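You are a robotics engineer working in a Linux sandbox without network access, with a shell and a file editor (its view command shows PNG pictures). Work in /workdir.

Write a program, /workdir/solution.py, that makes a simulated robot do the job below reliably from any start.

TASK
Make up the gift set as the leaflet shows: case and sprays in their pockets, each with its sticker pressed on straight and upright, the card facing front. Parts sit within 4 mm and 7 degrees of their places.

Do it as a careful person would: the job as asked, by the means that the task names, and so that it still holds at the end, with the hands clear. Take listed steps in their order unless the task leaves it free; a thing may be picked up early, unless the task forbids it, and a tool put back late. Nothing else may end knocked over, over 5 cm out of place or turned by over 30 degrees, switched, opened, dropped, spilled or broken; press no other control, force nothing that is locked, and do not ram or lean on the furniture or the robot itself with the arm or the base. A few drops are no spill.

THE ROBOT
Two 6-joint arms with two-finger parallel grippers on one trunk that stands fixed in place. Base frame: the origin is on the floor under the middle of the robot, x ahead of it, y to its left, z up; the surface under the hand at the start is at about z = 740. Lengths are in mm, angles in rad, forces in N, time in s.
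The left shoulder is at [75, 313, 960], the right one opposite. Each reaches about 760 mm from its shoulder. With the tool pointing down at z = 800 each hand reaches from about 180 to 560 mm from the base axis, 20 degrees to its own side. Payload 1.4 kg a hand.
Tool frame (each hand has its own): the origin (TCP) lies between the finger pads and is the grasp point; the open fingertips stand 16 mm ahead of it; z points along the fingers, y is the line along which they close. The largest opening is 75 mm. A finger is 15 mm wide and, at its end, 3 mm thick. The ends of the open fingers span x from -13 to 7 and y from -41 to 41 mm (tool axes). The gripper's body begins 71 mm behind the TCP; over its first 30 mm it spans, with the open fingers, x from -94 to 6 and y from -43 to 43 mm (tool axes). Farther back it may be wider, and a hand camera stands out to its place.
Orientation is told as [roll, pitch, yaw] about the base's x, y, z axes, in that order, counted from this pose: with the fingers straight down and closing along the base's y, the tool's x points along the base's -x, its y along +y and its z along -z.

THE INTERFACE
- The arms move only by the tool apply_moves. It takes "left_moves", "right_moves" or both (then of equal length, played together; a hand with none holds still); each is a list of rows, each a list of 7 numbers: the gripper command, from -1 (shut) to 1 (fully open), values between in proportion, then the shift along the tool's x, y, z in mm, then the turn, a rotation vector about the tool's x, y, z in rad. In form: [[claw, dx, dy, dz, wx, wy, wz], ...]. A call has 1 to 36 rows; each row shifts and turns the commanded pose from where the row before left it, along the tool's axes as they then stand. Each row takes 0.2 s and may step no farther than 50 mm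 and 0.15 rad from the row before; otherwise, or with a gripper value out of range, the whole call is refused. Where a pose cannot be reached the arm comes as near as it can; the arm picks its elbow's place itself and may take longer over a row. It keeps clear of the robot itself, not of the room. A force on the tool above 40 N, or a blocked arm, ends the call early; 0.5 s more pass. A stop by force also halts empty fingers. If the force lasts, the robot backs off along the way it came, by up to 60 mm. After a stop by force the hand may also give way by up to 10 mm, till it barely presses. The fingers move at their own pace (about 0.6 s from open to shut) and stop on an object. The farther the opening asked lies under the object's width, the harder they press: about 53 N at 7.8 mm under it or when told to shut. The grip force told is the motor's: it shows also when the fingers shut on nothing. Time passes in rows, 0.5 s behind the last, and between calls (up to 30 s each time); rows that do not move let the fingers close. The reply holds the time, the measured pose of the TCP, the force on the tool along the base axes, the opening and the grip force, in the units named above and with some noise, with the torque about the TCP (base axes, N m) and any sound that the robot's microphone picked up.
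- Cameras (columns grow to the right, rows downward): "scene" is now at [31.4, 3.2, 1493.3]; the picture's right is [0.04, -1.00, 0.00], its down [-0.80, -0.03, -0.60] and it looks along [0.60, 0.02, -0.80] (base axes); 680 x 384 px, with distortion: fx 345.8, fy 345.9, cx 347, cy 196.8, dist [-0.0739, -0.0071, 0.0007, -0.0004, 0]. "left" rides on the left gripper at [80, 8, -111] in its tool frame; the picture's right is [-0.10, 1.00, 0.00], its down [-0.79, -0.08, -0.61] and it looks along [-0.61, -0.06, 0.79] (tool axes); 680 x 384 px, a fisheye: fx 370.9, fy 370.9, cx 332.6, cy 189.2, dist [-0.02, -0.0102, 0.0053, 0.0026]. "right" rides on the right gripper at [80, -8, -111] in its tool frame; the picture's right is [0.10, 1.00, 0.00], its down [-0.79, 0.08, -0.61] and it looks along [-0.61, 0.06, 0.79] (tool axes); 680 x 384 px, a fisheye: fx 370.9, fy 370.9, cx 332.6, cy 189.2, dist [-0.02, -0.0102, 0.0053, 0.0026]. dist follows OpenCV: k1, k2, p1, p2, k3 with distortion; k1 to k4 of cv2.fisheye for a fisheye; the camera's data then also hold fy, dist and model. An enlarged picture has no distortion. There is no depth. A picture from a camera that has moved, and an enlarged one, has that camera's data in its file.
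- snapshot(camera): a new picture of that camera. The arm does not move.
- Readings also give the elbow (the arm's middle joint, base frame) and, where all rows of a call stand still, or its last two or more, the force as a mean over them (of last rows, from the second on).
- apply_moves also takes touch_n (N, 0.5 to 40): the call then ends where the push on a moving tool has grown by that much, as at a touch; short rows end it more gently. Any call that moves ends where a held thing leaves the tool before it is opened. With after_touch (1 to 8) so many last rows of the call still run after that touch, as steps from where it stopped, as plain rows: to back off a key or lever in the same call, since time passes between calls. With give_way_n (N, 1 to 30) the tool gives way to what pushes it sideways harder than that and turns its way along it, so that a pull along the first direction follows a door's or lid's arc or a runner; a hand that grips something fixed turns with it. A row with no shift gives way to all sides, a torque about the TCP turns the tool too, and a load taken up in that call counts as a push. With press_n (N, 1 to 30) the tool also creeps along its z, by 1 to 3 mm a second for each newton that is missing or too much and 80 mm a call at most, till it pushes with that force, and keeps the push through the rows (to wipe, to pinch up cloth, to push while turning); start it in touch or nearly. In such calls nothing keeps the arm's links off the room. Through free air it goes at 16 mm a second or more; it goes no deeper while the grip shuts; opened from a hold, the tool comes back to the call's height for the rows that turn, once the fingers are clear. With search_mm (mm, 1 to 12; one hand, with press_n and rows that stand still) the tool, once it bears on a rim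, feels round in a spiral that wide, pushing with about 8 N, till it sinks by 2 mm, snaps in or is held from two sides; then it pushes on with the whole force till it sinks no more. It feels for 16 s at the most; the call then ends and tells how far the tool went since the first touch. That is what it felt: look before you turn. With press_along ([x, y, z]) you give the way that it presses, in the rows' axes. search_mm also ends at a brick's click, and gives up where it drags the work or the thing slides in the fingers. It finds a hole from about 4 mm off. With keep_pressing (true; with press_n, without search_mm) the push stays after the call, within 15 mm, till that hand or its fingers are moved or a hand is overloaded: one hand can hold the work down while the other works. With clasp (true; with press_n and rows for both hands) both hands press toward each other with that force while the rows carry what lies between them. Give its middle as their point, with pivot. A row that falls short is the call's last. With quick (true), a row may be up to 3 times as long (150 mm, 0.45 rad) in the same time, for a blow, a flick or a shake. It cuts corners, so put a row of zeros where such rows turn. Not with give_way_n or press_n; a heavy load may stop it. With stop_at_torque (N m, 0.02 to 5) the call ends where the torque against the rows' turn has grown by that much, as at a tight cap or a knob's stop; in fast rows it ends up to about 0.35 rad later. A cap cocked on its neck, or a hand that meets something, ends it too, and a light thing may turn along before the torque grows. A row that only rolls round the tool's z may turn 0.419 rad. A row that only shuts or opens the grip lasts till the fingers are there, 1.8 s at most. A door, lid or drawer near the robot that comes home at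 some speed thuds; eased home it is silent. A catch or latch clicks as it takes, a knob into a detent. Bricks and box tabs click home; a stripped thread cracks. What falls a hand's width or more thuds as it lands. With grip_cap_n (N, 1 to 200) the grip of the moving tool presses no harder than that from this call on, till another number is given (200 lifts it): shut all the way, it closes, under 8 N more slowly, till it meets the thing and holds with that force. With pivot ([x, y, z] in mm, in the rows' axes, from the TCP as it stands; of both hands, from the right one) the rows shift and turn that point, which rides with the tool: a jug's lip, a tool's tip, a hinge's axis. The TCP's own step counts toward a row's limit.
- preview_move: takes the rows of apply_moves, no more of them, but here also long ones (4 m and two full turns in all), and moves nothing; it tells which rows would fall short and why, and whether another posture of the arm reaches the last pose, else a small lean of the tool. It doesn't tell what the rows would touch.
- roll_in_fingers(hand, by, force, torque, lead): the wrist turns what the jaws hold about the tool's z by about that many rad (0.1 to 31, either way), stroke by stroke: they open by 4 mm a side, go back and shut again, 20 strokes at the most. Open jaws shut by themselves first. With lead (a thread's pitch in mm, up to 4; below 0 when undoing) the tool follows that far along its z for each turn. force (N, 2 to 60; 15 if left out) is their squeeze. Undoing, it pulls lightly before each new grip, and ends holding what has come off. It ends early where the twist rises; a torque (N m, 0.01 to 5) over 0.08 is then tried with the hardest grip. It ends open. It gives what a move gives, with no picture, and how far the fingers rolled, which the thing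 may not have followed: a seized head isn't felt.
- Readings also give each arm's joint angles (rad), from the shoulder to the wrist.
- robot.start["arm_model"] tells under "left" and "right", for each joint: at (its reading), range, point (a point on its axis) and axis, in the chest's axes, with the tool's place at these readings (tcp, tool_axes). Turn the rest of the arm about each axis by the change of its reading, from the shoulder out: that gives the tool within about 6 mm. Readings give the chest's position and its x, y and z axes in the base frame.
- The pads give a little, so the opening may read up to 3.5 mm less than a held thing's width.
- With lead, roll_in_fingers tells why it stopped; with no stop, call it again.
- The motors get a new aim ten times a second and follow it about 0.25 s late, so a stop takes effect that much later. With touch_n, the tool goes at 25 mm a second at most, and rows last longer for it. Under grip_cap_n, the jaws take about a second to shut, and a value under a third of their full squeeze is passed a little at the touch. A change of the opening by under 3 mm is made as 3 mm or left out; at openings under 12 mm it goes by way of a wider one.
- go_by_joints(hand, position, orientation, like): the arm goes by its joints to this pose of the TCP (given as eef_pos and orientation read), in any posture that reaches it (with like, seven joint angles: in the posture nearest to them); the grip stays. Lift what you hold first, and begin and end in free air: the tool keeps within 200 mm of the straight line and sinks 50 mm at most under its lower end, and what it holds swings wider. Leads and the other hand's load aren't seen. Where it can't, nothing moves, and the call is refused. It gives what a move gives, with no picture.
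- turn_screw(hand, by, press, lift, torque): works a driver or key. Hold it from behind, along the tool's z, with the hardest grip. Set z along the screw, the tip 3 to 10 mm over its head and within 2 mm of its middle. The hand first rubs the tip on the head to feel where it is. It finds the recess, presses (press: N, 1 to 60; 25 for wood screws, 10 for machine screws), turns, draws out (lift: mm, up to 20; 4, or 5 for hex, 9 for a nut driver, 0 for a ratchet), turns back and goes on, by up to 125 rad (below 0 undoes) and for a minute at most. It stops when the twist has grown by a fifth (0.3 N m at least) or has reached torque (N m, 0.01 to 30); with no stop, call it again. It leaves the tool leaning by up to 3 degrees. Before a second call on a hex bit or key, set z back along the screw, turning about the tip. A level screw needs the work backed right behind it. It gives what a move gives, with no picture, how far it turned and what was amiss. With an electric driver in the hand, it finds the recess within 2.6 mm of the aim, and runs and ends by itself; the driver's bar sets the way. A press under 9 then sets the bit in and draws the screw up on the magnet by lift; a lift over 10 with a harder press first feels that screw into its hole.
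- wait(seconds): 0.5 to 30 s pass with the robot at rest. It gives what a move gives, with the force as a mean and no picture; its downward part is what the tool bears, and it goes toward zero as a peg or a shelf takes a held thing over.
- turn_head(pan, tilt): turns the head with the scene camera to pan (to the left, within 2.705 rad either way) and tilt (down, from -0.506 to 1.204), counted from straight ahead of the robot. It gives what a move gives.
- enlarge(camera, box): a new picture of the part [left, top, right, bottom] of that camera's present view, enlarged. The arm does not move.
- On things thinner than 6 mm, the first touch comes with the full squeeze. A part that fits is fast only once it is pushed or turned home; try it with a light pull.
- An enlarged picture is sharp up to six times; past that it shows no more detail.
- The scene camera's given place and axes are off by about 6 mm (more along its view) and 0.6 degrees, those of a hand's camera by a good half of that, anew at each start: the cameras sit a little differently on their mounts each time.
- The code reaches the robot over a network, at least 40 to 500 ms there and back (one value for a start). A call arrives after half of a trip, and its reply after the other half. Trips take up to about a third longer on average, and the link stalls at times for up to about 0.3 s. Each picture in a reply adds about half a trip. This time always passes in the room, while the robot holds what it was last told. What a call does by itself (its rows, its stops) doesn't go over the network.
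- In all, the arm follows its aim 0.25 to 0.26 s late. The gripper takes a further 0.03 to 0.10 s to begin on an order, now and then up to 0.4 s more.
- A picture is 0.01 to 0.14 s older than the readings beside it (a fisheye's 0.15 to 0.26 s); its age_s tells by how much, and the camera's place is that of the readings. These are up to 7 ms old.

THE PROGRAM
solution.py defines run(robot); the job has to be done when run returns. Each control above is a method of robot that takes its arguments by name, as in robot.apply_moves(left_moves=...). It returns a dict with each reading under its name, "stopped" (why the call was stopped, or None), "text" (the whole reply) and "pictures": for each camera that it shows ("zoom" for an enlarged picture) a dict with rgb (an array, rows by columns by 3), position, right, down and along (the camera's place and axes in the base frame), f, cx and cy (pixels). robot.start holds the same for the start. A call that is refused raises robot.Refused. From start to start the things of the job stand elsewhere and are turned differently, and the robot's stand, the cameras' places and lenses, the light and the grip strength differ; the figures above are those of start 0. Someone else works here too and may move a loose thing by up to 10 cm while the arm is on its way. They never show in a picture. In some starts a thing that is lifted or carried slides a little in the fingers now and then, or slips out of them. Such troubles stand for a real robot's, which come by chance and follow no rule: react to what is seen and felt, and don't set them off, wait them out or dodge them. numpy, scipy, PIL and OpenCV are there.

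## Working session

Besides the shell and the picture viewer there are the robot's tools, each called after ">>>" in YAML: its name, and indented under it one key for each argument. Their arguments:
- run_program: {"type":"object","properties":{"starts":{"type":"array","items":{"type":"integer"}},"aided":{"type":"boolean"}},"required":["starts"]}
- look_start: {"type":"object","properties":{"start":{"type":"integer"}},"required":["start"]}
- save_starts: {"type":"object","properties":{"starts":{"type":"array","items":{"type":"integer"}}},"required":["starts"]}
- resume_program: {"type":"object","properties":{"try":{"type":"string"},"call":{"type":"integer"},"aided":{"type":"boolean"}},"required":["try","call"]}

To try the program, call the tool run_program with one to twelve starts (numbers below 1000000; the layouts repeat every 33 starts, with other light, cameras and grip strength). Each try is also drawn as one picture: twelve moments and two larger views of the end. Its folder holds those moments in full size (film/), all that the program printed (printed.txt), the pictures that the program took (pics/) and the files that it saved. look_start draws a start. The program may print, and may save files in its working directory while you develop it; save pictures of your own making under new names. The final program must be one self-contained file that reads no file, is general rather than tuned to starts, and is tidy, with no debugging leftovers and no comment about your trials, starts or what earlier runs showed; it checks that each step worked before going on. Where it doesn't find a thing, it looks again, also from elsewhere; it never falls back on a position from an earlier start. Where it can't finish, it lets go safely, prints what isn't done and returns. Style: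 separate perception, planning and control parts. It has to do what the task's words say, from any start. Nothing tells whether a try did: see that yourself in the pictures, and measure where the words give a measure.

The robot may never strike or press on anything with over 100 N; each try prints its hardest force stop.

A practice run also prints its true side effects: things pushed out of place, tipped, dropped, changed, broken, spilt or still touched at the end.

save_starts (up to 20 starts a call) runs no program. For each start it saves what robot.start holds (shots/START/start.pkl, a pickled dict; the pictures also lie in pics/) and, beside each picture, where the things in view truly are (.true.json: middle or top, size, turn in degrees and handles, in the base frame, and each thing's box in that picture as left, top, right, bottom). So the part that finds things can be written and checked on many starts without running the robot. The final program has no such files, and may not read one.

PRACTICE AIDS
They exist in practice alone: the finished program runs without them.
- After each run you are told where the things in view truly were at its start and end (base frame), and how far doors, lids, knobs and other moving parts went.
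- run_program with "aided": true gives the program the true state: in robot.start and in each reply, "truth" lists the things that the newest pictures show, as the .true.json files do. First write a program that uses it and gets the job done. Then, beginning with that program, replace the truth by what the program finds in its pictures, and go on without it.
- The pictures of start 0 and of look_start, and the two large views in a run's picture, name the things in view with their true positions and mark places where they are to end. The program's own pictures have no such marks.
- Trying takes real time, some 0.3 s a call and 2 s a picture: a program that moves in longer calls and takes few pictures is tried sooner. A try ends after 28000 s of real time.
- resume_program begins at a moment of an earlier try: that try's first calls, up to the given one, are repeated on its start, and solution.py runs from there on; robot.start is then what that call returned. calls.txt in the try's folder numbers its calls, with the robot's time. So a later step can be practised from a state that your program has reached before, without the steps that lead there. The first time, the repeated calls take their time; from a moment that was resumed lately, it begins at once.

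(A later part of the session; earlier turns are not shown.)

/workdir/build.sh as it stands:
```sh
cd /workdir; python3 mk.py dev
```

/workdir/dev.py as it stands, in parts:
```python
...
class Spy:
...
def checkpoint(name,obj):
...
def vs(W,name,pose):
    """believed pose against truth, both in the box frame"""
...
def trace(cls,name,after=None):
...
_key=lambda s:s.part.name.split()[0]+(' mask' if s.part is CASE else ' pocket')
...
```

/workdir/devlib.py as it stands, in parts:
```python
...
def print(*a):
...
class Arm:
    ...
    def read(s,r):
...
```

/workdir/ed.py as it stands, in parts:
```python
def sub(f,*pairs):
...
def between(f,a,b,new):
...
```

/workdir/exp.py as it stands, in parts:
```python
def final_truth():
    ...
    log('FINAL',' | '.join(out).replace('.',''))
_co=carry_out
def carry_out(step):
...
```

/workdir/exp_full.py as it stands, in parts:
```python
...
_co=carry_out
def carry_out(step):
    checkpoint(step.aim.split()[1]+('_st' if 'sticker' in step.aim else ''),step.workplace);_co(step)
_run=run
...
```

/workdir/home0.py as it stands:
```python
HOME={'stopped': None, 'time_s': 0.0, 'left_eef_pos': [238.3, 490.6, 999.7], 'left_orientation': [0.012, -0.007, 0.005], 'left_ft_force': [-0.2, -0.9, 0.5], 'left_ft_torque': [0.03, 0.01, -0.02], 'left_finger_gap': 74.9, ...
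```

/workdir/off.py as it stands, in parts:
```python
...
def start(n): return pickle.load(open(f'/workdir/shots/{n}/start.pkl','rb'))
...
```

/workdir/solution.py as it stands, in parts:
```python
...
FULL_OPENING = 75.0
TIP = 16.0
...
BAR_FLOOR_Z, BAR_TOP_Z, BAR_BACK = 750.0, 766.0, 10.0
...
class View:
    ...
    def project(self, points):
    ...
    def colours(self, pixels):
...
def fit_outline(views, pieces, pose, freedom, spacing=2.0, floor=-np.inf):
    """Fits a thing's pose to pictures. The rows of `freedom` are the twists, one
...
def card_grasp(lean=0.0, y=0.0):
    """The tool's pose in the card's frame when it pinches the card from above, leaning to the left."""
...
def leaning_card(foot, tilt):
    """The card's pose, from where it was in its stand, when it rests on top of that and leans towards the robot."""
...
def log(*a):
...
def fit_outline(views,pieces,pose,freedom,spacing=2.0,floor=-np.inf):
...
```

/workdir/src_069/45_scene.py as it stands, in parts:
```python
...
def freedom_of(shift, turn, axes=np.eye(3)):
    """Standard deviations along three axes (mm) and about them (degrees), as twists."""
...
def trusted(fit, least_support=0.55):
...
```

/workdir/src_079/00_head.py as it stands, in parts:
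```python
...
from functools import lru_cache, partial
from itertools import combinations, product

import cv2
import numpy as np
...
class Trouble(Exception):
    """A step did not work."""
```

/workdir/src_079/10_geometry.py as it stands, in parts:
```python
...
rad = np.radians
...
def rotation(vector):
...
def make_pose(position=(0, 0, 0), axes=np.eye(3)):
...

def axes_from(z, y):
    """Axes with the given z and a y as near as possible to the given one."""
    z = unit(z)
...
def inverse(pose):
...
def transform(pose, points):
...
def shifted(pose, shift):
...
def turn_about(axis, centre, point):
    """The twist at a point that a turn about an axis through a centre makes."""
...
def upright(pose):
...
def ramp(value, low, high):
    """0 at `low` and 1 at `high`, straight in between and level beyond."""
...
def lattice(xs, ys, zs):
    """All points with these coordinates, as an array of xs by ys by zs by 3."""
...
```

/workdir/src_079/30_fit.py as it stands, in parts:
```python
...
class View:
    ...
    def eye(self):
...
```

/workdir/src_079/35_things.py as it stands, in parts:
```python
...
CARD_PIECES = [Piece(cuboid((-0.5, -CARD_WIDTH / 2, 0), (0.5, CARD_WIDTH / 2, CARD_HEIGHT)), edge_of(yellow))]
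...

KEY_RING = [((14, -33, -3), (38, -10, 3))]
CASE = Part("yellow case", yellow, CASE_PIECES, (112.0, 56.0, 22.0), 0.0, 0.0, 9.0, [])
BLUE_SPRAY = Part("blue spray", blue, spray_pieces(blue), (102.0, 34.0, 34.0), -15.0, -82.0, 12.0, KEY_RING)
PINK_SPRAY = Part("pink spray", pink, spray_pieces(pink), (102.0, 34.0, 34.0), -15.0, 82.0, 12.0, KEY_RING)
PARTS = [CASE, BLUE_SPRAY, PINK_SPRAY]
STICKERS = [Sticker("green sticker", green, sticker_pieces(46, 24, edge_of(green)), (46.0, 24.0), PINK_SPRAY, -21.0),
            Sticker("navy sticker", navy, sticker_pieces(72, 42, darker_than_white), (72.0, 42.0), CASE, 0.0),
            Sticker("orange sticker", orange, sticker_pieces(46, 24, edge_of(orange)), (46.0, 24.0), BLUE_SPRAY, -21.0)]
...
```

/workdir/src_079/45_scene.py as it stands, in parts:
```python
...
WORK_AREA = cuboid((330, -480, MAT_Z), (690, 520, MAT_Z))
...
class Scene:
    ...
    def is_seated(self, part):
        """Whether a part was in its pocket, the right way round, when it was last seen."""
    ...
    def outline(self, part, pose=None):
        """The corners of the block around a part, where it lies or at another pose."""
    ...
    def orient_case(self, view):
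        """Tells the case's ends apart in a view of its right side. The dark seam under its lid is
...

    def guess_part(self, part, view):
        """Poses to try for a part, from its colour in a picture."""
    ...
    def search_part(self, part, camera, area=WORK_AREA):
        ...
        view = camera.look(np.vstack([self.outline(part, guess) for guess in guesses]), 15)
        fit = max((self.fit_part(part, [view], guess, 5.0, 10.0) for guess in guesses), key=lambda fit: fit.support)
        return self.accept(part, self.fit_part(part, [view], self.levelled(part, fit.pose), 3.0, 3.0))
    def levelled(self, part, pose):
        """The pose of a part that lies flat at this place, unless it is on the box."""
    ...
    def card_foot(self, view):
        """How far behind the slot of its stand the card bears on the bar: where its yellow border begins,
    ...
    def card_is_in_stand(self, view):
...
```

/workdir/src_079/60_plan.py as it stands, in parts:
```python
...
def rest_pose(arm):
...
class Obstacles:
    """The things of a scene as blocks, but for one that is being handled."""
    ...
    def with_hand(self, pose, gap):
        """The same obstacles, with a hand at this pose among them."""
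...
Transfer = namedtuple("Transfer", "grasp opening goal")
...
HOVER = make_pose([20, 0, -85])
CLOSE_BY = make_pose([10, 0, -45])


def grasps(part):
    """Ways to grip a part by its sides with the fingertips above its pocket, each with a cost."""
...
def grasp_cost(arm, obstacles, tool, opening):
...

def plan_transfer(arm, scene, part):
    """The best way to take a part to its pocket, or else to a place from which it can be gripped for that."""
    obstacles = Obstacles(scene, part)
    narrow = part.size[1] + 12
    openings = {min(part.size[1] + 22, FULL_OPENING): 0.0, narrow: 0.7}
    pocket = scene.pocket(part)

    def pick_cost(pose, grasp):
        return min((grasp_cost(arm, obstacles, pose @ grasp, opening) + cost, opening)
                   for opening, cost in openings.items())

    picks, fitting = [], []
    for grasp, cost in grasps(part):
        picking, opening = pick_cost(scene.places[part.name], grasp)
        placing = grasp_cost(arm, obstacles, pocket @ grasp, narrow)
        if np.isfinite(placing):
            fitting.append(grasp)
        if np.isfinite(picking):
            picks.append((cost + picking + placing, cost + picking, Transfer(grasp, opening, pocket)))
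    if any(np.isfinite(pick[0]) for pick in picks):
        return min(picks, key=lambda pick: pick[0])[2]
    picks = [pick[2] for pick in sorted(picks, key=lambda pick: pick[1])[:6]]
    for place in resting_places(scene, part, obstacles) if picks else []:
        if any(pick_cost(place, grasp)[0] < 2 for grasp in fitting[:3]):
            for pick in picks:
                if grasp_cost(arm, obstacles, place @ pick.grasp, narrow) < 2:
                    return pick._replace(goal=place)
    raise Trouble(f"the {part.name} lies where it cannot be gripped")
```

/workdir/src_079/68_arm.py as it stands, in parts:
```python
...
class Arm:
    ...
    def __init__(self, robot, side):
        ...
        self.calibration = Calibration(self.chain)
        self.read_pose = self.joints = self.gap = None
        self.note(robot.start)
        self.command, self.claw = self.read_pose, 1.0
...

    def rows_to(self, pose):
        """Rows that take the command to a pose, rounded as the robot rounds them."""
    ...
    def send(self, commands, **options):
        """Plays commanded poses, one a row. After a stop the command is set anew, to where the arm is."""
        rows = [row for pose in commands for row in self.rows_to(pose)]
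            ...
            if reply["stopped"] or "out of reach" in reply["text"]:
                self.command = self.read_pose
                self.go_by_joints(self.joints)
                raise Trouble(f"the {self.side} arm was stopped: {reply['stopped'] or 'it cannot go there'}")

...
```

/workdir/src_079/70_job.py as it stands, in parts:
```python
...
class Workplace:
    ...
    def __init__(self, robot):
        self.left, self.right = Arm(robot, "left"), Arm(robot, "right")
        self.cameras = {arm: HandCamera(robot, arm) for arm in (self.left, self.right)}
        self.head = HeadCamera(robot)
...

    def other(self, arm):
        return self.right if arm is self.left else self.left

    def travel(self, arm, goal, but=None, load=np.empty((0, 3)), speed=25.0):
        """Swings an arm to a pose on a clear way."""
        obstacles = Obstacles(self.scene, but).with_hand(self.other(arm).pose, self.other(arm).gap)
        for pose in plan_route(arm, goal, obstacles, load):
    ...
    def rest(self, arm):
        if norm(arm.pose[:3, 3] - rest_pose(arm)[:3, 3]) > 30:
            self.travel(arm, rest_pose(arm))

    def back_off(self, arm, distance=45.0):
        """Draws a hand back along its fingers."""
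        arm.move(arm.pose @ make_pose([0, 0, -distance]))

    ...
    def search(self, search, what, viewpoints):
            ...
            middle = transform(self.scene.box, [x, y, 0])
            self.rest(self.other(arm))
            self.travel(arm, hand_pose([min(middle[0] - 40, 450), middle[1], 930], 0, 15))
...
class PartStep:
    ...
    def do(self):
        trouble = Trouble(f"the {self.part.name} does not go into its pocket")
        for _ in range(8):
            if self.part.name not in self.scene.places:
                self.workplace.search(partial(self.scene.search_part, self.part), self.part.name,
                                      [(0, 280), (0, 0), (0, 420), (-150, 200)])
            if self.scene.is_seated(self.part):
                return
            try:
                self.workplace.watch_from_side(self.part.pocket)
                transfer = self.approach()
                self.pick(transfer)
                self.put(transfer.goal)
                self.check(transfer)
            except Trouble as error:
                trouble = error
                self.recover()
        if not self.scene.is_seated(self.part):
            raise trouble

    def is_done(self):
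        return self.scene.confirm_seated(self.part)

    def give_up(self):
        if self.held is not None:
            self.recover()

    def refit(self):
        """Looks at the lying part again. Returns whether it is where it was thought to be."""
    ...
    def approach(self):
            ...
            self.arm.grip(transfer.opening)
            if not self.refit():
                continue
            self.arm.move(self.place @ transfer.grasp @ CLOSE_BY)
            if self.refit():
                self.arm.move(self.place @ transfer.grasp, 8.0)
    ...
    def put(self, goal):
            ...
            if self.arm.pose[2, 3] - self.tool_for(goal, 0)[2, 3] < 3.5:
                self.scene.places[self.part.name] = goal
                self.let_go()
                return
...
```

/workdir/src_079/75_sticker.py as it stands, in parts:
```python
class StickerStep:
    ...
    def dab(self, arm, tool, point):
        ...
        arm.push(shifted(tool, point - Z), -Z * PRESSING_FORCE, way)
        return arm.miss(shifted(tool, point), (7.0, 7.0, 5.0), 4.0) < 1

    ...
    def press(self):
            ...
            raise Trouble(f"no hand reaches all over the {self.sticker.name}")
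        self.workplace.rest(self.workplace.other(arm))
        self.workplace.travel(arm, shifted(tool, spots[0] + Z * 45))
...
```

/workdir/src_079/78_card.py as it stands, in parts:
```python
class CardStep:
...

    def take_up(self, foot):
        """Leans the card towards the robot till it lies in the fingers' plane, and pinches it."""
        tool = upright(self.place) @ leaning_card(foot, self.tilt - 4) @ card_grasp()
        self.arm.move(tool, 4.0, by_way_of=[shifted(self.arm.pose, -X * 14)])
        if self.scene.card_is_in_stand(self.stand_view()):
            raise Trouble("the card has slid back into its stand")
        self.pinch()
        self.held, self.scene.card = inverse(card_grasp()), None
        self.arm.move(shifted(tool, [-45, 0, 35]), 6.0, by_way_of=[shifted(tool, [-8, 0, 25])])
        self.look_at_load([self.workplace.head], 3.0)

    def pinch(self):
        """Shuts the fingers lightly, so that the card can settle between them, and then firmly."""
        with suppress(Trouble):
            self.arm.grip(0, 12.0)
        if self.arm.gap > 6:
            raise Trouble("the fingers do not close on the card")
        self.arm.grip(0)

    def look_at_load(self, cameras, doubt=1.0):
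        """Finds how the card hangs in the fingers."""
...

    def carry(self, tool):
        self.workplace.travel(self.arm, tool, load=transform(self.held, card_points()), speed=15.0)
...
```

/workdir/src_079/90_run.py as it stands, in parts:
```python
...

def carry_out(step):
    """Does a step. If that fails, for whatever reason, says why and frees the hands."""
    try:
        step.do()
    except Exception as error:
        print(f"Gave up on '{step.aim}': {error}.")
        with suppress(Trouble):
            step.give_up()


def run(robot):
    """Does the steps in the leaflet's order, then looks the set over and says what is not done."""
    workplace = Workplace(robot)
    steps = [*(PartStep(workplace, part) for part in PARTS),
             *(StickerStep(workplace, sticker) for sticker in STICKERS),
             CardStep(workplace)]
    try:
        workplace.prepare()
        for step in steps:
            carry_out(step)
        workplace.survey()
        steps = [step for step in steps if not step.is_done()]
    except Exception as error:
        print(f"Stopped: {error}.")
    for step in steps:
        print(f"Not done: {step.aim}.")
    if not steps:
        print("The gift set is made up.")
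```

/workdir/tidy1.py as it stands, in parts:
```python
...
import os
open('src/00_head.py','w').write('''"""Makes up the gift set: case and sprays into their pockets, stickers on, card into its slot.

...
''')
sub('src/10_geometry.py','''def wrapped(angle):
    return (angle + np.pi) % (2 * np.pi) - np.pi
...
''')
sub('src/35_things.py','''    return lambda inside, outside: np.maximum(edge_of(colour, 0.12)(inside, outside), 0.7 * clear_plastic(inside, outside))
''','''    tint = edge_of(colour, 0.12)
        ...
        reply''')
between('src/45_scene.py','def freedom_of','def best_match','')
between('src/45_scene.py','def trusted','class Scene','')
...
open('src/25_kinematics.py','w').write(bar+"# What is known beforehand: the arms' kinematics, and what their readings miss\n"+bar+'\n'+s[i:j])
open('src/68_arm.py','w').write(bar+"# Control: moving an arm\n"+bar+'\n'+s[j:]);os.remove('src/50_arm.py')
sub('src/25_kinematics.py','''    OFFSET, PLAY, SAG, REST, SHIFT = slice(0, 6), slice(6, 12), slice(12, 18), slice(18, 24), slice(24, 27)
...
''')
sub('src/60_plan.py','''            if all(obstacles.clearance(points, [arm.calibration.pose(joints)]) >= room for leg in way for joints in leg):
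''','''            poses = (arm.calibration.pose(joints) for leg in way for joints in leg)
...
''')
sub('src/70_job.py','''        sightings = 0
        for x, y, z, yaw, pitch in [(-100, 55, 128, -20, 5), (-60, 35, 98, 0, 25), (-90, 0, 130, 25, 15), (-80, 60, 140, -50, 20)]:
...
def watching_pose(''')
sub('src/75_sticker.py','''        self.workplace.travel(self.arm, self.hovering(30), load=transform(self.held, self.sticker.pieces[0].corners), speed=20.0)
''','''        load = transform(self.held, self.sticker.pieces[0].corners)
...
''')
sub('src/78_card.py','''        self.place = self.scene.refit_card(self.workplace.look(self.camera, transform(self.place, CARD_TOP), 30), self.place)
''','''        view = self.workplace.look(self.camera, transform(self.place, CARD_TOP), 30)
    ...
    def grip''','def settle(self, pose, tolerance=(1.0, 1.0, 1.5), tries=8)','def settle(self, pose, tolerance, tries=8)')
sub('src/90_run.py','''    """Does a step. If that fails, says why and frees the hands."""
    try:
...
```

```bash
cd /workdir; cat > e1.py <<'EOF'
from ed import *
# A: both arms are set anew after a stop
sub('src/68_arm.py',
'''        self.read_pose = self.joints = self.gap = None
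''','''        self.partner = self.read_pose = self.joints = self.gap = None
''',
'''    def rows_to(self, pose):''','''    def take_hold(self):
        """Sets the command anew, to where the arm is."""
        self.go_by_joints(self.joints)

    def rows_to(self, pose):''',
'''        """Plays commanded poses, one a row. After a stop the command is set anew, to where the arm is."""''',
'''        """Plays commanded poses, one a row. A stop makes the robot drop the commands of both arms."""''',
'''                self.command = self.read_pose
                self.go_by_joints(self.joints)
''','''                self.partner.note(reply)
                for arm in (self, self.partner):
                    arm.command = arm.read_pose
                    arm.take_hold()
''')
sub('src/70_job.py',
'''        self.cameras = {arm''','''        self.left.partner, self.right.partner = self.right, self.left
        self.cameras = {arm''',
'''    def other(self, arm):
        return self.right if arm is self.left else self.left

''','',
'with_hand(self.other(arm).pose, self.other(arm).gap)','with_hand(arm.partner.pose, arm.partner.gap)',
'''            self.travel(arm, rest_pose(arm))
''','''            self.travel(arm, rest_pose(arm))
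            arm.take_hold()
''',
'self.rest(self.other(arm))','self.rest(arm.partner)')
sub('src/75_sticker.py','self.workplace.rest(self.workplace.other(arm))','self.workplace.rest(arm.partner)',
'(7.0, 7.0, 5.0), 4.0) < 1','(8.0, 8.0, 9.0), 4.0) < 1')
# C: rolled spray
sub('src/35_things.py','''KEY_RING = [((14, -33, -3), (38, -10, 3))]
''','''KEY_RING = [((14, -33, -3), (38, -10, 3))]
RING_MIDDLE, RING_RADIUS = np.array([26.0, -22.5, 0.0]), 9.5
''')
sub('src/45_scene.py','''    def guess_part(self, part, view):''','''    def orient_spray(self, part, view):
        """Tells whether a spray has rolled over: then a view of its right side lacks the wire of its key ring."""
        angles = rad(np.arange(160, 381, 10))
        circles = np.multiply.outer(RING_RADIUS + np.array([-2.5, 0, 2.5]), np.column_stack(
            [np.cos(angles), np.sin(angles), np.zeros(len(angles))]))

        def wire_share(middle):
            inner, wire, outer = np.log(view.colours(view.project(transform(place, middle + circles))) + 10)
            return np.mean(ramp(np.sum((wire - inner) * (wire - outer), 1), 0.01, 0.05))

        place, steps = self.places[part.name], np.arange(-3.75, 4, 0.75)
        if max(map(wire_share, RING_MIDDLE + lattice(steps, steps, [0]).reshape(-1, 3))) < 0.45:
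            self.places[part.name] = place @ rolled(-90)

    def guess_part(self, part, view):''')
sub('src/10_geometry.py','''def axes_from(z, y):''','''def rolled(degrees):
    return make_pose(axes=rotation(X * rad(degrees)))


def axes_from(z, y):''')
between('src/60_plan.py','def plan_transfer(arm, scene, part):',None,'''def plan_transfer(arm, scene, part):
    """The best way to take a part to its pocket, or else to a place from which it can be gripped for that.
    A spray that has rolled over is set down there on an edge, from which it tips onto its next side."""
    obstacles = Obstacles(scene, part)
    narrow = part.size[1] + 12
    openings = {min(part.size[1] + 22, FULL_OPENING): 0.0, narrow: 0.7}
    pocket = scene.pocket(part)
    has_rolled = scene.places[part.name][2, 2] < 0.5

    def pick_cost(pose, grasp):
        return min((grasp_cost(arm, obstacles, pose @ grasp, opening) + cost, opening)
                   for opening, cost in openings.items())

    picks, fitting = [], []
    for grasp, cost in grasps(part):
        placing = grasp_cost(arm, obstacles, pocket @ grasp, narrow)
        if np.isfinite(placing):
            fitting.append(grasp)
        if has_rolled:
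            grasp, placing = rolled(90) @ grasp, np.inf
        picking, opening = pick_cost(scene.places[part.name], grasp)
        if np.isfinite(picking):
            picks.append((cost + picking + placing, cost + picking, Transfer(grasp, opening, pocket)))
    if any(np.isfinite(pick[0]) for pick in picks):
        return min(picks, key=lambda pick: pick[0])[2]
    picks = [pick[2] for pick in sorted(picks, key=lambda pick: pick[1])[:6]]
    for place in resting_places(scene, part, obstacles) if picks else []:
        if any(pick_cost(place, grasp)[0] < 2 for grasp in fitting[:3]):
            goal = place @ ON_EDGE if has_rolled else place
            for pick in picks:
                if grasp_cost(arm, obstacles, goal @ pick.grasp, narrow) < 2 + has_rolled:
                    return pick._replace(goal=goal)
    raise Trouble(f"the {part.name} lies where it cannot be gripped")
''')
sub('src/60_plan.py','''CLOSE_BY = make_pose([10, 0, -45])
''','''CLOSE_BY = make_pose([10, 0, -45])
ON_EDGE = shifted(rolled(-30), Z * 7)
''')
between('src/70_job.py','''        trouble = Trouble(f"the {self.part.name} does not go into its pocket")''','''    def is_done(self):''','''        trouble = Trouble(f"the {self.part.name} does not go into its pocket")
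        for _ in range(10):
            if self.part.name not in self.scene.places:
                self.workplace.search(partial(self.scene.search_part, self.part), self.part.name,
                                      [(0, 280), (0, 0), (0, 420), (-150, 200)])
            try:
                self.workplace.watch_from_side(self.part.pocket)
                if self.scene.is_seated(self.part) and self.is_right_way_round():
                    return
                transfer = self.approach()
                self.pick(transfer)
                self.put(transfer.goal)
                self.check(transfer)
            except Trouble as error:
                trouble = error
                self.recover()
        raise trouble

    def is_right_way_round(self):
        view = self.workplace.side_view(self.scene.outline(self.part))
        if self.part is CASE:
            self.scene.orient_case(view)
        else:
            self.scene.orient_spray(self.part, view)
        return self.scene.is_seated(self.part)

''')
sub('src/70_job.py','''        self.refit()
        if self.part is CASE and self.scene.is_seated(CASE):
            self.scene.orient_case(self.workplace.side_view(self.scene.outline(CASE)))
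''','''        self.refit()
''','''                self.scene.places[self.part.name] = goal
''','''                self.scene.places[self.part.name] = self.scene.levelled(self.part, goal)
''')
between('src/90_run.py','def carry_out(step):',None,'''def carry_out(step):
    """Does a step. If that fails, for whatever reason, says why and frees the hands. Returns whether it worked."""
    try:
        step.do()
    except Exception as error:
        print(f"Gave up on '{step.aim}': {error}.")
        with suppress(Trouble):
            step.give_up()
        return False
    return True


def run(robot):
    """Does the steps in the leaflet's order, then looks the set over and says what is not done."""
    workplace = Workplace(robot)
    steps = [*(PartStep(workplace, part) for part in PARTS),
             *(StickerStep(workplace, sticker) for sticker in STICKERS),
             CardStep(workplace)]
    try:
        workplace.prepare()
        worked = [step for step in steps if carry_out(step)]
        workplace.survey()
        steps = [step for step in steps if not (step in worked and step.is_done())]
    except Exception as error:
        print(f"Stopped: {error}.")
    for step in steps:
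        print(f"Not done: {step.aim}.")
    if not steps:
        print("The gift set is made up.")
''')
sub('exp_full.py',"step.workplace);_co(step)","step.workplace);return _co(step)")
# D: the card
between('src/78_card.py','    def take_up(self, foot):','    def pinch(self):','''    def take_up(self, foot):
        """Leans the card towards the robot till it lies in the fingers' plane, pinches it and lifts it off.
        Its foot may slip off the back of the stand; then the fingers follow it, and may hold less of it."""
        tool = upright(self.place) @ leaning_card(foot, self.tilt - 4) @ card_grasp()
        self.arm.move(tool, 4.0, by_way_of=[shifted(self.arm.pose, -X * 14)])
        view = self.stand_view()
        if self.scene.card_is_in_stand(view):
            raise Trouble("the card has slid back into its stand")
        if self.scene.card_foot(view) == BAR_BACK:
            self.arm.move(tool @ make_pose(Z * 18), 4.0)
        self.pinch()
        self.held, self.scene.card = inverse(shifted(card_grasp(), Z * 40)), None
        self.workplace.back_off(self.arm, 65, 6.0)
        self.carry(shifted(self.regrip.stopover, Z * 25) @ inverse(self.held))
        self.look_at_load([self.workplace.head], 3.0, range(0, 61, 15))

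''')
between('src/78_card.py','    def look_at_load(self, cameras, doubt=1.0):','    def carry(self, tool):','''    def look_at_load(self, cameras, doubt=1.0, rises=(0,)):
        """Finds how the card hangs in the fingers. It may be higher than expected by any of some rises."""
        guesses = [self.arm.pose @ self.held @ make_pose(Z * rise) for rise in rises]
        pose, tip = guesses[0], transform(self.arm.pose, Z * TIP)
        corners = np.vstack([transform(guess, CARD_PIECES[0].corners) for guess in guesses])
        views = [self.workplace.look(camera, corners, 20) for camera in cameras]
        for spread, least_support in [(doubt, 0.85), (3 * doubt, 0.6)]:
            across = 1.8 * spread if len(views) > 1 else 2.5
            freedom = [*freedom_of((across, 2 * spread, 2 * spread), (0, 0, min(spread, 2)), pose[:3, :3]),
                       turn_about(pose[:3, 0] * rad(spread), tip, pose[:3, 3]),
                       turn_about(pose[:3, 1] * rad(min(spread, 2)), tip, pose[:3, 3])]
            fit = max((fit_outline(views, CARD_PIECES, guess, freedom) for guess in guesses), key=attrgetter("support"))
            if trusted(fit, least_support):
                self.held = inverse(self.arm.pose) @ fit.pose
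                return
        raise Trouble("the card is not seen in the fingers")

''')
sub('src/70_job.py','''    def back_off(self, arm, distance=45.0):
        """Draws a hand back along its fingers."""
        arm.move(arm.pose @ make_pose([0, 0, -distance]))''','''    def back_off(self, arm, distance=45.0, speed=12.0):
        """Draws a hand back along its fingers."""
        arm.move(arm.pose @ make_pose([0, 0, -distance]), speed)''')
sub('src/00_head.py','from itertools import combinations, product\n','from itertools import combinations, product\nfrom operator import attrgetter\n')
sub('src/45_scene.py','key=lambda fit: fit.support)','key=attrgetter("support"))')
EOF
python e1.py; grep -n "other(" src/*.py; python mk.py; python lint.py solution.py
```

```text
attrs stored never read {'__doc__'}
top unused {'run'}
long plan_transfer 32
undefined? pick_cost {'openings', 'arm', 'obstacles'}
undefined? cost {'arm', 'grasp', 'scene'}
undefined? seam {'self', 'view'}
undefined? wire_share {'place', 'view', 'circles'}
long lines []
trailing ws []
3+ blanks []
no 2 blanks []
2333 lines
```

```bash
cd /workdir; cat > e2.py <<'EOF'
from ed import *
sub('src/78_card.py','''        self.workplace.back_off(self.arm, 65, 6.0)
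        self.carry(shifted(self.regrip.stopover, Z * 25) @ inverse(self.held))
        self.look_at_load([self.workplace.head], 3.0, range(0, 61, 15))
''','''        attempt(self.present, self.lift, 3)

    def present(self):
        """Lifts the card off its stand and holds it upright before the head's camera."""
        if self.arm.miss(self.fork_pose(), (60, 60, 60), 30) < 1:
            self.workplace.back_off(self.arm, 65, 6.0)
        self.carry(shifted(self.regrip.stopover, Z * 25) @ inverse(self.held))
        self.look_at_load([self.workplace.head], 3.0, range(0, 61, 15))
''','''till it lies in the fingers' plane, pinches it and lifts it off.''','''till it lies in the fingers' plane, and pinches it.''')
EOF
python e2.py
cat > exp_roll.py <<'EOF'
exec(open('/workdir/exp_full.py').read().split('_co=carry_out')[0])
def spoil(W,part):
    global rolled,ON_EDGE
    r0,e0=rolled,ON_EDGE
    rolled=lambda d:r0(-d);ON_EDGE=shifted(r0(30),Z*7)
    S=PartStep(W,part);W.scene.places[part.name]=W.scene.places[part.name]@r0(90)
    try:
        t=S.approach();S.pick(t);S.put(t.goal);S.check(t)
    except Trouble: S.recover()
    rolled,ON_EDGE=r0,e0
    log('SPOILED',part.name,vs(S,_key(S),W.scene.places.get(part.name,np.eye(4))))
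def run(robot):
    robot=Spy(robot);W=Workplace(robot);W.prepare()
    carry_out(PartStep(W,CASE))
    n=int(abs(robot.start['left_eef_pos'][0])*10)%2
    for i,p in enumerate(PARTS[1:]):
        for k in range(1+(i==n)):
            if p.name not in W.scene.places: W.search(partial(W.scene.search_part,p),'x',[])
            spoil(W,p)
        checkpoint(p.name.split()[0],W)
        log('DONE',p.name,carry_out(PartStep(W,p)))
    W.survey();W.head.look(WORK_AREA,0);final_truth()
trace(PartStep,'is_right_way_round',lambda s,r:r)
EOF
cp exp_roll.py exp.py; sh build.sh
```

```text
(no output)
```

>>> run_program:
  starts: [7261,7265,7274,7278]
  aided: true

```text
start 7261: the program ran to its end; ended at 523 s after 284 calls; force stops 0; side effects: none; picture: runs/080_start7261/film.png
truly, at the start (base frame, mm): yellow mask case middle [490.0, 142.0, 759.0], turned -88.0 degrees; pink pocket spray middle [480.0, 334.0, 765.0], turned 9.0 degrees; blue pocket spray middle [496.0, 219.0, 765.0], turned -86.0 degrees; navy sticker middle [556.0, -310.0, 814.0], turned -90.0 degrees; green sticker middle [543.0, -370.0, 814.0], turned -90.0 degrees; orange sticker middle [543.0, -250.0, 814.0], turned -90.0 degrees; yellow greeting card middle [628.0, 240.0, 811.0], turned -90.0 degrees; gift box middle [500.0, -45.0, 760.0], turned -90.0 degrees; sticker peel block middle [572.0, -310.0, 781.0], turned -90.0 degrees; gift set board middle [545.0, -45.0, 753.0], turned -90.0 degrees
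truly, at the end (base frame, mm): yellow mask case middle [488.0, -46.0, 774.0], turned -90.0 degrees; pink pocket spray middle [487.0, 29.0, 777.0], turned -90.0 degrees; blue pocket spray middle [487.0, -134.0, 777.0], turned -91.0 degrees; navy sticker middle [556.0, -310.0, 814.0], turned -90.0 degrees; green sticker middle [543.0, -370.0, 814.0], turned -90.0 degrees; orange sticker middle [543.0, -250.0, 814.0], turned -90.0 degrees; yellow greeting card middle [626.0, 240.0, 811.0], turned -90.0 degrees; pen pot middle [-15.0, 580.0, 799.0], turned 180.0 degrees; sticker peel block middle [572.0, -310.0, 781.0], turned -90.0 degrees; marker pen middle [-70.0, 710.0, 759.0], turned -172.0 degrees

start 7265: the program ran to its end; ended at 598 s after 334 calls; force stops 0; side effects: none; picture: runs/080_start7265/film.png
truly, at the start (base frame, mm): yellow mask case middle [490.0, 142.0, 759.0], turned -88.0 degrees; pink pocket spray middle [503.0, 337.0, 765.0], turned 28.0 degrees; blue pocket spray middle [496.0, 219.0, 765.0], turned -86.0 degrees; navy sticker middle [556.0, -310.0, 814.0], turned -90.0 degrees; green sticker middle [543.0, -370.0, 814.0], turned -90.0 degrees; orange sticker middle [543.0, -250.0, 814.0], turned -90.0 degrees; yellow greeting card middle [628.0, 240.0, 811.0], turned -90.0 degrees; pen pot middle [-15.0, 580.0, 799.0], turned 180.0 degrees; sticker peel block middle [572.0, -310.0, 781.0], turned -90.0 degrees
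truly, at the end (base frame, mm): yellow mask case middle [487.0, -45.0, 774.0], turned -91.0 degrees; pink pocket spray middle [487.0, 30.0, 777.0], turned -90.0 degrees; blue pocket spray middle [488.0, -133.0, 777.0], turned -90.0 degrees; navy sticker middle [556.0, -310.0, 814.0], turned -90.0 degrees; green sticker middle [543.0, -370.0, 814.0], turned -90.0 degrees; orange sticker middle [543.0, -250.0, 814.0], turned -90.0 degrees; yellow greeting card middle [626.0, 240.0, 811.0], turned -90.0 degrees; pen pot middle [-15.0, 580.0, 799.0], turned 180.0 degrees; sticker peel block middle [572.0, -310.0, 781.0], turned -90.0 degrees

start 7274: the program ran to its end; ended at 554 s after 293 calls; force stops 0; side effects: none; picture: runs/080_start7274/film.png
truly, at the start (base frame, mm): yellow mask case middle [490.0, 242.0, 759.0], turned -88.0 degrees; pink pocket spray middle [514.0, 421.0, 765.0], turned 20.0 degrees; blue pocket spray middle [496.0, 319.0, 765.0], turned -86.0 degrees; navy sticker middle [556.0, -210.0, 814.0], turned -90.0 degrees; green sticker middle [543.0, -270.0, 814.0], turned -90.0 degrees; orange sticker middle [543.0, -150.0, 814.0], turned -90.0 degrees; yellow greeting card middle [627.0, 340.0, 811.0], turned -90.0 degrees; pen pot middle [-15.0, 680.0, 799.0], turned 180.0 degrees; sticker peel block middle [572.0, -210.0, 781.0], turned -90.0 degrees
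truly, at the end (base frame, mm): yellow mask case middle [488.0, 55.0, 774.0], turned -90.0 degrees; pink pocket spray middle [492.0, 267.0, 765.0], turned -93.0 degrees; blue pocket spray middle [486.0, -34.0, 777.0], turned -90.0 degrees; navy sticker middle [556.0, -210.0, 814.0], turned -90.0 degrees; green sticker middle [543.0, -270.0, 814.0], turned -90.0 degrees; orange sticker middle [543.0, -150.0, 814.0], turned -90.0 degrees; yellow greeting card middle [626.0, 340.0, 811.0], turned -90.0 degrees; pen pot middle [-15.0, 680.0, 799.0], turned 180.0 degrees; sticker peel block middle [572.0, -210.0, 781.0], turned -90.0 degrees
Gave up on 'the pink spray in its pocket': a pose is out of reach.

start 7278: the program ran to its end; ended at 720 s after 410 calls; force stops 0; side effects: none; picture: runs/080_start7278/film.png
truly, at the start (base frame, mm): yellow mask case middle [490.0, 192.0, 759.0], turned -88.0 degrees; pink pocket spray middle [515.0, 381.0, 765.0], turned 15.0 degrees; blue pocket spray middle [496.0, 269.0, 765.0], turned -86.0 degrees; navy sticker middle [556.0, -260.0, 814.0], turned -90.0 degrees; green sticker middle [543.0, -320.0, 814.0], turned -90.0 degrees; orange sticker middle [543.0, -200.0, 814.0], turned -90.0 degrees; yellow greeting card middle [628.0, 290.0, 811.0], turned -90.0 degrees; pen pot middle [-15.0, 630.0, 799.0], turned 180.0 degrees; sticker peel block middle [572.0, -260.0, 781.0], turned -90.0 degrees
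truly, at the end (base frame, mm): yellow mask case middle [488.0, 5.0, 774.0], turned -90.0 degrees; pink pocket spray middle [487.0, 80.0, 777.0], turned -90.0 degrees; blue pocket spray middle [488.0, -83.0, 777.0], turned -90.0 degrees; navy sticker middle [556.0, -260.0, 814.0], turned -90.0 degrees; green sticker middle [543.0, -320.0, 814.0], turned -90.0 degrees; orange sticker middle [543.0, -200.0, 814.0], turned -90.0 degrees; yellow greeting card middle [626.0, 290.0, 811.0], turned -90.0 degrees; pen pot middle [-15.0, 630.0, 799.0], turned 180.0 degrees; sticker peel block middle [572.0, -260.0, 781.0], turned -90.0 degrees
```

```bash
cd /workdir; for r in runs/080_*; do echo == $r; grep -E "SPOILED|TROUBLE|DONE|FINAL|  is_right|  approach" $r/log.txt | cut -c1-170; done
```

```text
== runs/080_start7261
[51 92s]    approach [-5.   0.  17.9] rpy[180.  30. 180.] goal [497.7 -47.9 774. ] rpy[ 0.   0.  -0.3]
[72 119s]    is_right_way_round True
[78 140s]    approach [-16.7  15.1   0. ] rpy[ -90.    0. -170.] goal [500.6 152.1 772. ] rpy[30.   0.  -0.3]
[95 163s] SPOILED blue spray TRUE [-16.5 216.    1. ] yaw 90 tilt 90 | believed [-11.3 219.9 -12. ] rpy[1.1 0.2 3.7]
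[106 190s]    approach [-22.1   0.   13.3] rpy[180.  45. 180.] goal [ 497.3 -129.9  777. ] rpy[ 0.   0.  -0.3]
[130 222s]    is_right_way_round False
[139 244s]    approach [-22.1 -13.3   0. ] rpy[ 90.   0. 135.] goal [500.8 187.1 772. ] rpy[-30.    0.   -0.3]
[156 271s] TROUBLE the blue spray is no longer where it was
[156 271s] TROUBLE a pose is out of reach
[175 317s]    approach [-22.1   0.   13.3] rpy[180.  45. 180.] goal [ 497.3 -129.9  777. ] rpy[ 0.   0.  -0.3]
[204 354s]    is_right_way_round True
[204 354s] DONE blue spray True
[210 375s]    approach [-16.7  15.1   0. ] rpy[ -90.    0. -170.] goal [476.2 292.2 772. ] rpy[30.   0.  -0.3]
[225 403s] SPOILED pink spray TRUE [-30.  336.5   2. ] yaw 0 tilt 45 | believed [-29.  328.9 -12.5] rpy[ 0.5 -0.6  2. ]
[236 433s]    approach [-16.7   0.   15.1] rpy[180.  10. 180.] goal [498.1  34.1 777. ] rpy[ 0.   0.  -0.3]
[239 436s] TROUBLE the left arm was stopped: stopped in row 1 (left hand): the held thing left the tool; the commanded pose is now the measured one
[239 436s] TROUBLE a pose is out of reach
[246 451s] SPOILED pink spray TRUE [-21.4 300.4  -7. ] yaw 11 tilt 0 | believed [-509.9   45.7 -772. ] rpy[0.  0.  0.3]
[258 480s]    approach [-16.7   0.   15.1] rpy[180.  10. 180.] goal [498.1  34.1 777. ] rpy[ 0.   0.  -0.3]
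[278 506s]    is_right_way_round True
[278 506s] DONE pink spray True
[284 522s] FINAL mask [ 1 -1  0] y0 t0 | nav [  69 -265   29] y0 t0 | blue [0 0 0] y-1 t0 | ora [  77 -123   20] y0 t0 | pink [ 0 -0  0] y0 t0 | gre [  77 -407   20] y0 t
== runs/080_start7265
[51 91s]    approach [-4.2  0.  18.1] rpy[180.  25. 180.] goal [488.  -49.3 774. ] rpy[0.  0.  0.2]
[73 117s]    is_right_way_round True
[78 131s] TROUBLE the blue spray is no longer where it was
[86 151s] SPOILED blue spray TRUE [ 60.5 249.5  -7. ] yaw 4 tilt 0 | believed [-499.8   51.2 -772. ] rpy[ 0.   0.  -0.2]
[94 171s]    approach [-21.4  14.    0. ] rpy[ -90.    0. -140.] goal [489.1 185.7 772. ] rpy[30.   0.   0.2]
[109 193s] SPOILED blue spray TRUE [-24.4 247.1   1. ] yaw 97 tilt 90 | believed [-15.9 249.8  -8.2] rpy[0.1 1.9 8.2]
[121 221s]    approach [-22.1   0.   13.3] rpy[180.  45. 180.] goal [ 488.3 -131.3  777. ] rpy[0.  0.  0.2]
[143 250s]    is_right_way_round False
[152 272s]    approach [-22.1 -13.3   0. ] rpy[ 90.   0. 135.] goal [489.1 185.7 772. ] rpy[-30.    0.    0.2]
[169 299s] TROUBLE the blue spray is no longer where it was
[169 299s] TROUBLE a pose is out of reach
[188 345s]    approach [-22.1   0.   13.3] rpy[180.  45. 180.] goal [ 488.3 -131.3  777. ] rpy[0.  0.  0.2]
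[209 373s]    is_right_way_round True
[209 373s] DONE blue spray True
[217 401s]    approach [-15.   14.5   0. ] rpy[ -90.    0. -180.] goal [464.  220.6 772. ] rpy[30.   0.   0.2]
[233 428s] SPOILED pink spray TRUE [-37.5 282.7   1. ] yaw 85 tilt 90 | believed [-33.3 284.3  -7.7] rpy[-0.  -0.1 -0.4]
[243 450s]    approach [-16.7   0.   15.1] rpy[180.  10. 180.] goal [487.7  32.7 777. ] rpy[0.  0.  0.2]
[264 476s]    is_right_way_round False
[272 495s]    approach [-19.2 -15.1   0. ] rpy[ 90.   0. 155.] goal [489.1 185.7 772. ] rpy[-30.    0.    0.2]
[301 551s]    approach [-16.7   0.   15.1] rpy[180.  10. 180.] goal [487.7  32.7 777. ] rpy[0.  0.  0.2]
[328 581s]    is_right_way_round True
[328 581s] DONE pink spray True
[334 597s] FINAL mask [-1  0  0] y-1 t0 | nav [  68 -265   29] y0 t0 | blue [0 2 0] y0 t0 | ora [  76 -123   20] y0 t0 | pink [-1  0  0] y0 t0 | gre [  76 -407   20] y0 t
== runs/080_start7274
[52 98s]    approach [-1.7  0.  18.1] rpy[180.  10. 180.] goal [492.3  54.2 774. ] rpy[0.  0.  0.6]
[72 123s]    is_right_way_round True
[78 140s] TROUBLE the blue spray is no longer where it was
[86 158s] SPOILED blue spray TRUE [ 66.7 257.5  -7. ] yaw 2 tilt 0 | believed [-504.9  -49.1 -772. ] rpy[ 0.   0.  -0.6]
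[94 178s]    approach [-22.1  13.3   0. ] rpy[ -90.    0. -135.] goal [491.5 324.2 772. ] rpy[30.   0.   0.6]
[110 200s] SPOILED blue spray TRUE [-27.2 280.1   1. ] yaw 105 tilt 90 | believed [-21.8 288.  -10.9] rpy[ 1.6  0.5 19.5]
[122 233s]    approach [-18.4   0.   15.2] rpy[180.  20. 180.] goal [493.2 -27.8 777. ] rpy[0.  0.  0.6]
[144 265s]    is_right_way_round False
[154 289s]    approach [-18.4 -15.2   0. ] rpy[ 90.   0. 160.] goal [491.9 289.2 772. ] rpy[-30.    0.    0.6]
[175 335s]    approach [-18.4   0.   15.2] rpy[180.  20. 180.] goal [493.2 -27.8 777. ] rpy[0.  0.  0.6]
[203 374s]    is_right_way_round True
[203 374s] DONE blue spray True
[213 404s]    approach [-17.6  15.2   0. ] rpy[ -90.    0. -165.] goal [491.5 324.2 772. ] rpy[30.   0.   0.6]
[229 434s] SPOILED pink spray TRUE [-16.5 281.3   1. ] yaw 88 tilt 90 | believed [-13.8 286.  -10.8] rpy[0.9 0.5 2.4]
[240 459s]    approach [-16.7   0.   15.1] rpy[180.  10. 180.] goal [491.5 136.2 777. ] rpy[0.  0.  0.6]
[260 486s]    is_right_way_round False
[268 507s]    approach [-16.7 -15.1   0. ] rpy[ 90.   0. 170.] goal [491.9 289.2 772. ] rpy[-30.    0.    0.6]
[285 532s] TROUBLE the pink spray is no longer where it was
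[287 541s] TROUBLE a pose is out of reach
[287 541s] DONE pink spray False
[293 553s] FINAL mask [0 0 0] y0 t0 | nav [  68 -265   29] y0 t0 | blue [-2  0  0] y0 t0 | ora [  76 -123   20] y0 t0 | pink [  4 137 -12] y-3 t0 | gre [  76 -407   20] y
== runs/080_start7278
[51 90s]    approach [-3.4  0.  18.2] rpy[180.  20. 180.] goal [496.2   4.4 774. ] rpy[0.  0.  0.1]
[75 117s]    is_right_way_round True
[81 138s]    approach [-20.   14.9   0. ] rpy[ -90.    0. -150.] goal [472.6 274.3 772. ] rpy[30.   0.   0.1]
[96 160s] SPOILED blue spray TRUE [-41.5 284.    1. ] yaw 90 tilt 90 | believed [-38.1 287.9 -11. ] rpy[1.2 0.4 3.6]
[102 177s]    approach [-20.   14.9   0. ] rpy[ -90.    0. -150.] goal [469.5 292.3 772. ] rpy[30.   0.   0.1]
[119 200s] TROUBLE the blue spray is no longer where it was
[127 220s] SPOILED blue spray TRUE [-38.1 303.6  -7. ] yaw -173 tilt 180 | believed [-508.2   -3.3 -772. ] rpy[ 0.   0.  -0.1]
[139 249s]    approach [-20.    0.   14.9] rpy[180.  30. 180.] goal [496.4 -77.6 777. ] rpy[0.  0.  0.1]
[165 284s]    is_right_way_round False
[175 305s]    approach [-20.7 -14.5   0. ] rpy[ 90.   0. 145.] goal [497.7 239.4 772. ] rpy[-30.    0.    0.1]
[197 349s]    approach [-20.    0.   14.9] rpy[180.  30. 180.] goal [496.4 -77.6 777. ] rpy[0.  0.  0.1]
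[223 382s]    is_right_way_round False
[231 403s]    approach [-20.7 -14.5   0. ] rpy[ 90.   0. 145.] goal [497.7 239.4 772. ] rpy[-30.    0.    0.1]
[248 429s] TROUBLE the blue spray is no longer where it was
[268 476s]    approach [-20.    0.   14.9] rpy[180.  30. 180.] goal [496.4 -77.6 777. ] rpy[0.  0.  0.1]
[291 506s]    is_right_way_round True
[291 506s] DONE blue spray True
[299 530s]    approach [-17.6  15.2   0. ] rpy[ -90.    0. -165.] goal [472.5 344.3 772. ] rpy[30.   0.   0.1]
[315 558s] SPOILED pink spray TRUE [-35.5 353.1   1. ] yaw 89 tilt 90 | believed [-35.6 357.6 -10.7] rpy[0.8 0.2 2.9]
[325 580s]    approach [-16.7   0.   15.1] rpy[180.  10. 180.] goal [496.   86.4 777. ] rpy[0.  0.  0.1]
[344 605s]    is_right_way_round False
[352 624s]    approach [-18.4 -15.2   0. ] rpy[ 90.   0. 160.] goal [497.7 239.4 772. ] rpy[-30.    0.    0.1]
[381 677s]    approach [-16.7   0.   15.1] rpy[180.  10. 180.] goal [496.   86.4 777. ] rpy[0.  0.  0.1]
[404 705s]    is_right_way_round True
[404 705s] DONE pink spray True
[410 719s] FINAL mask [ 0 -1  0] y0 t0 | nav [  68 -266   29] y0 t0 | blue [0 0 0] y0 t0 | ora [  76 -124   20] y0 t0 | pink [-1 -0  0] y0 t0 | gre [  76 -408   20] y0 t0
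```

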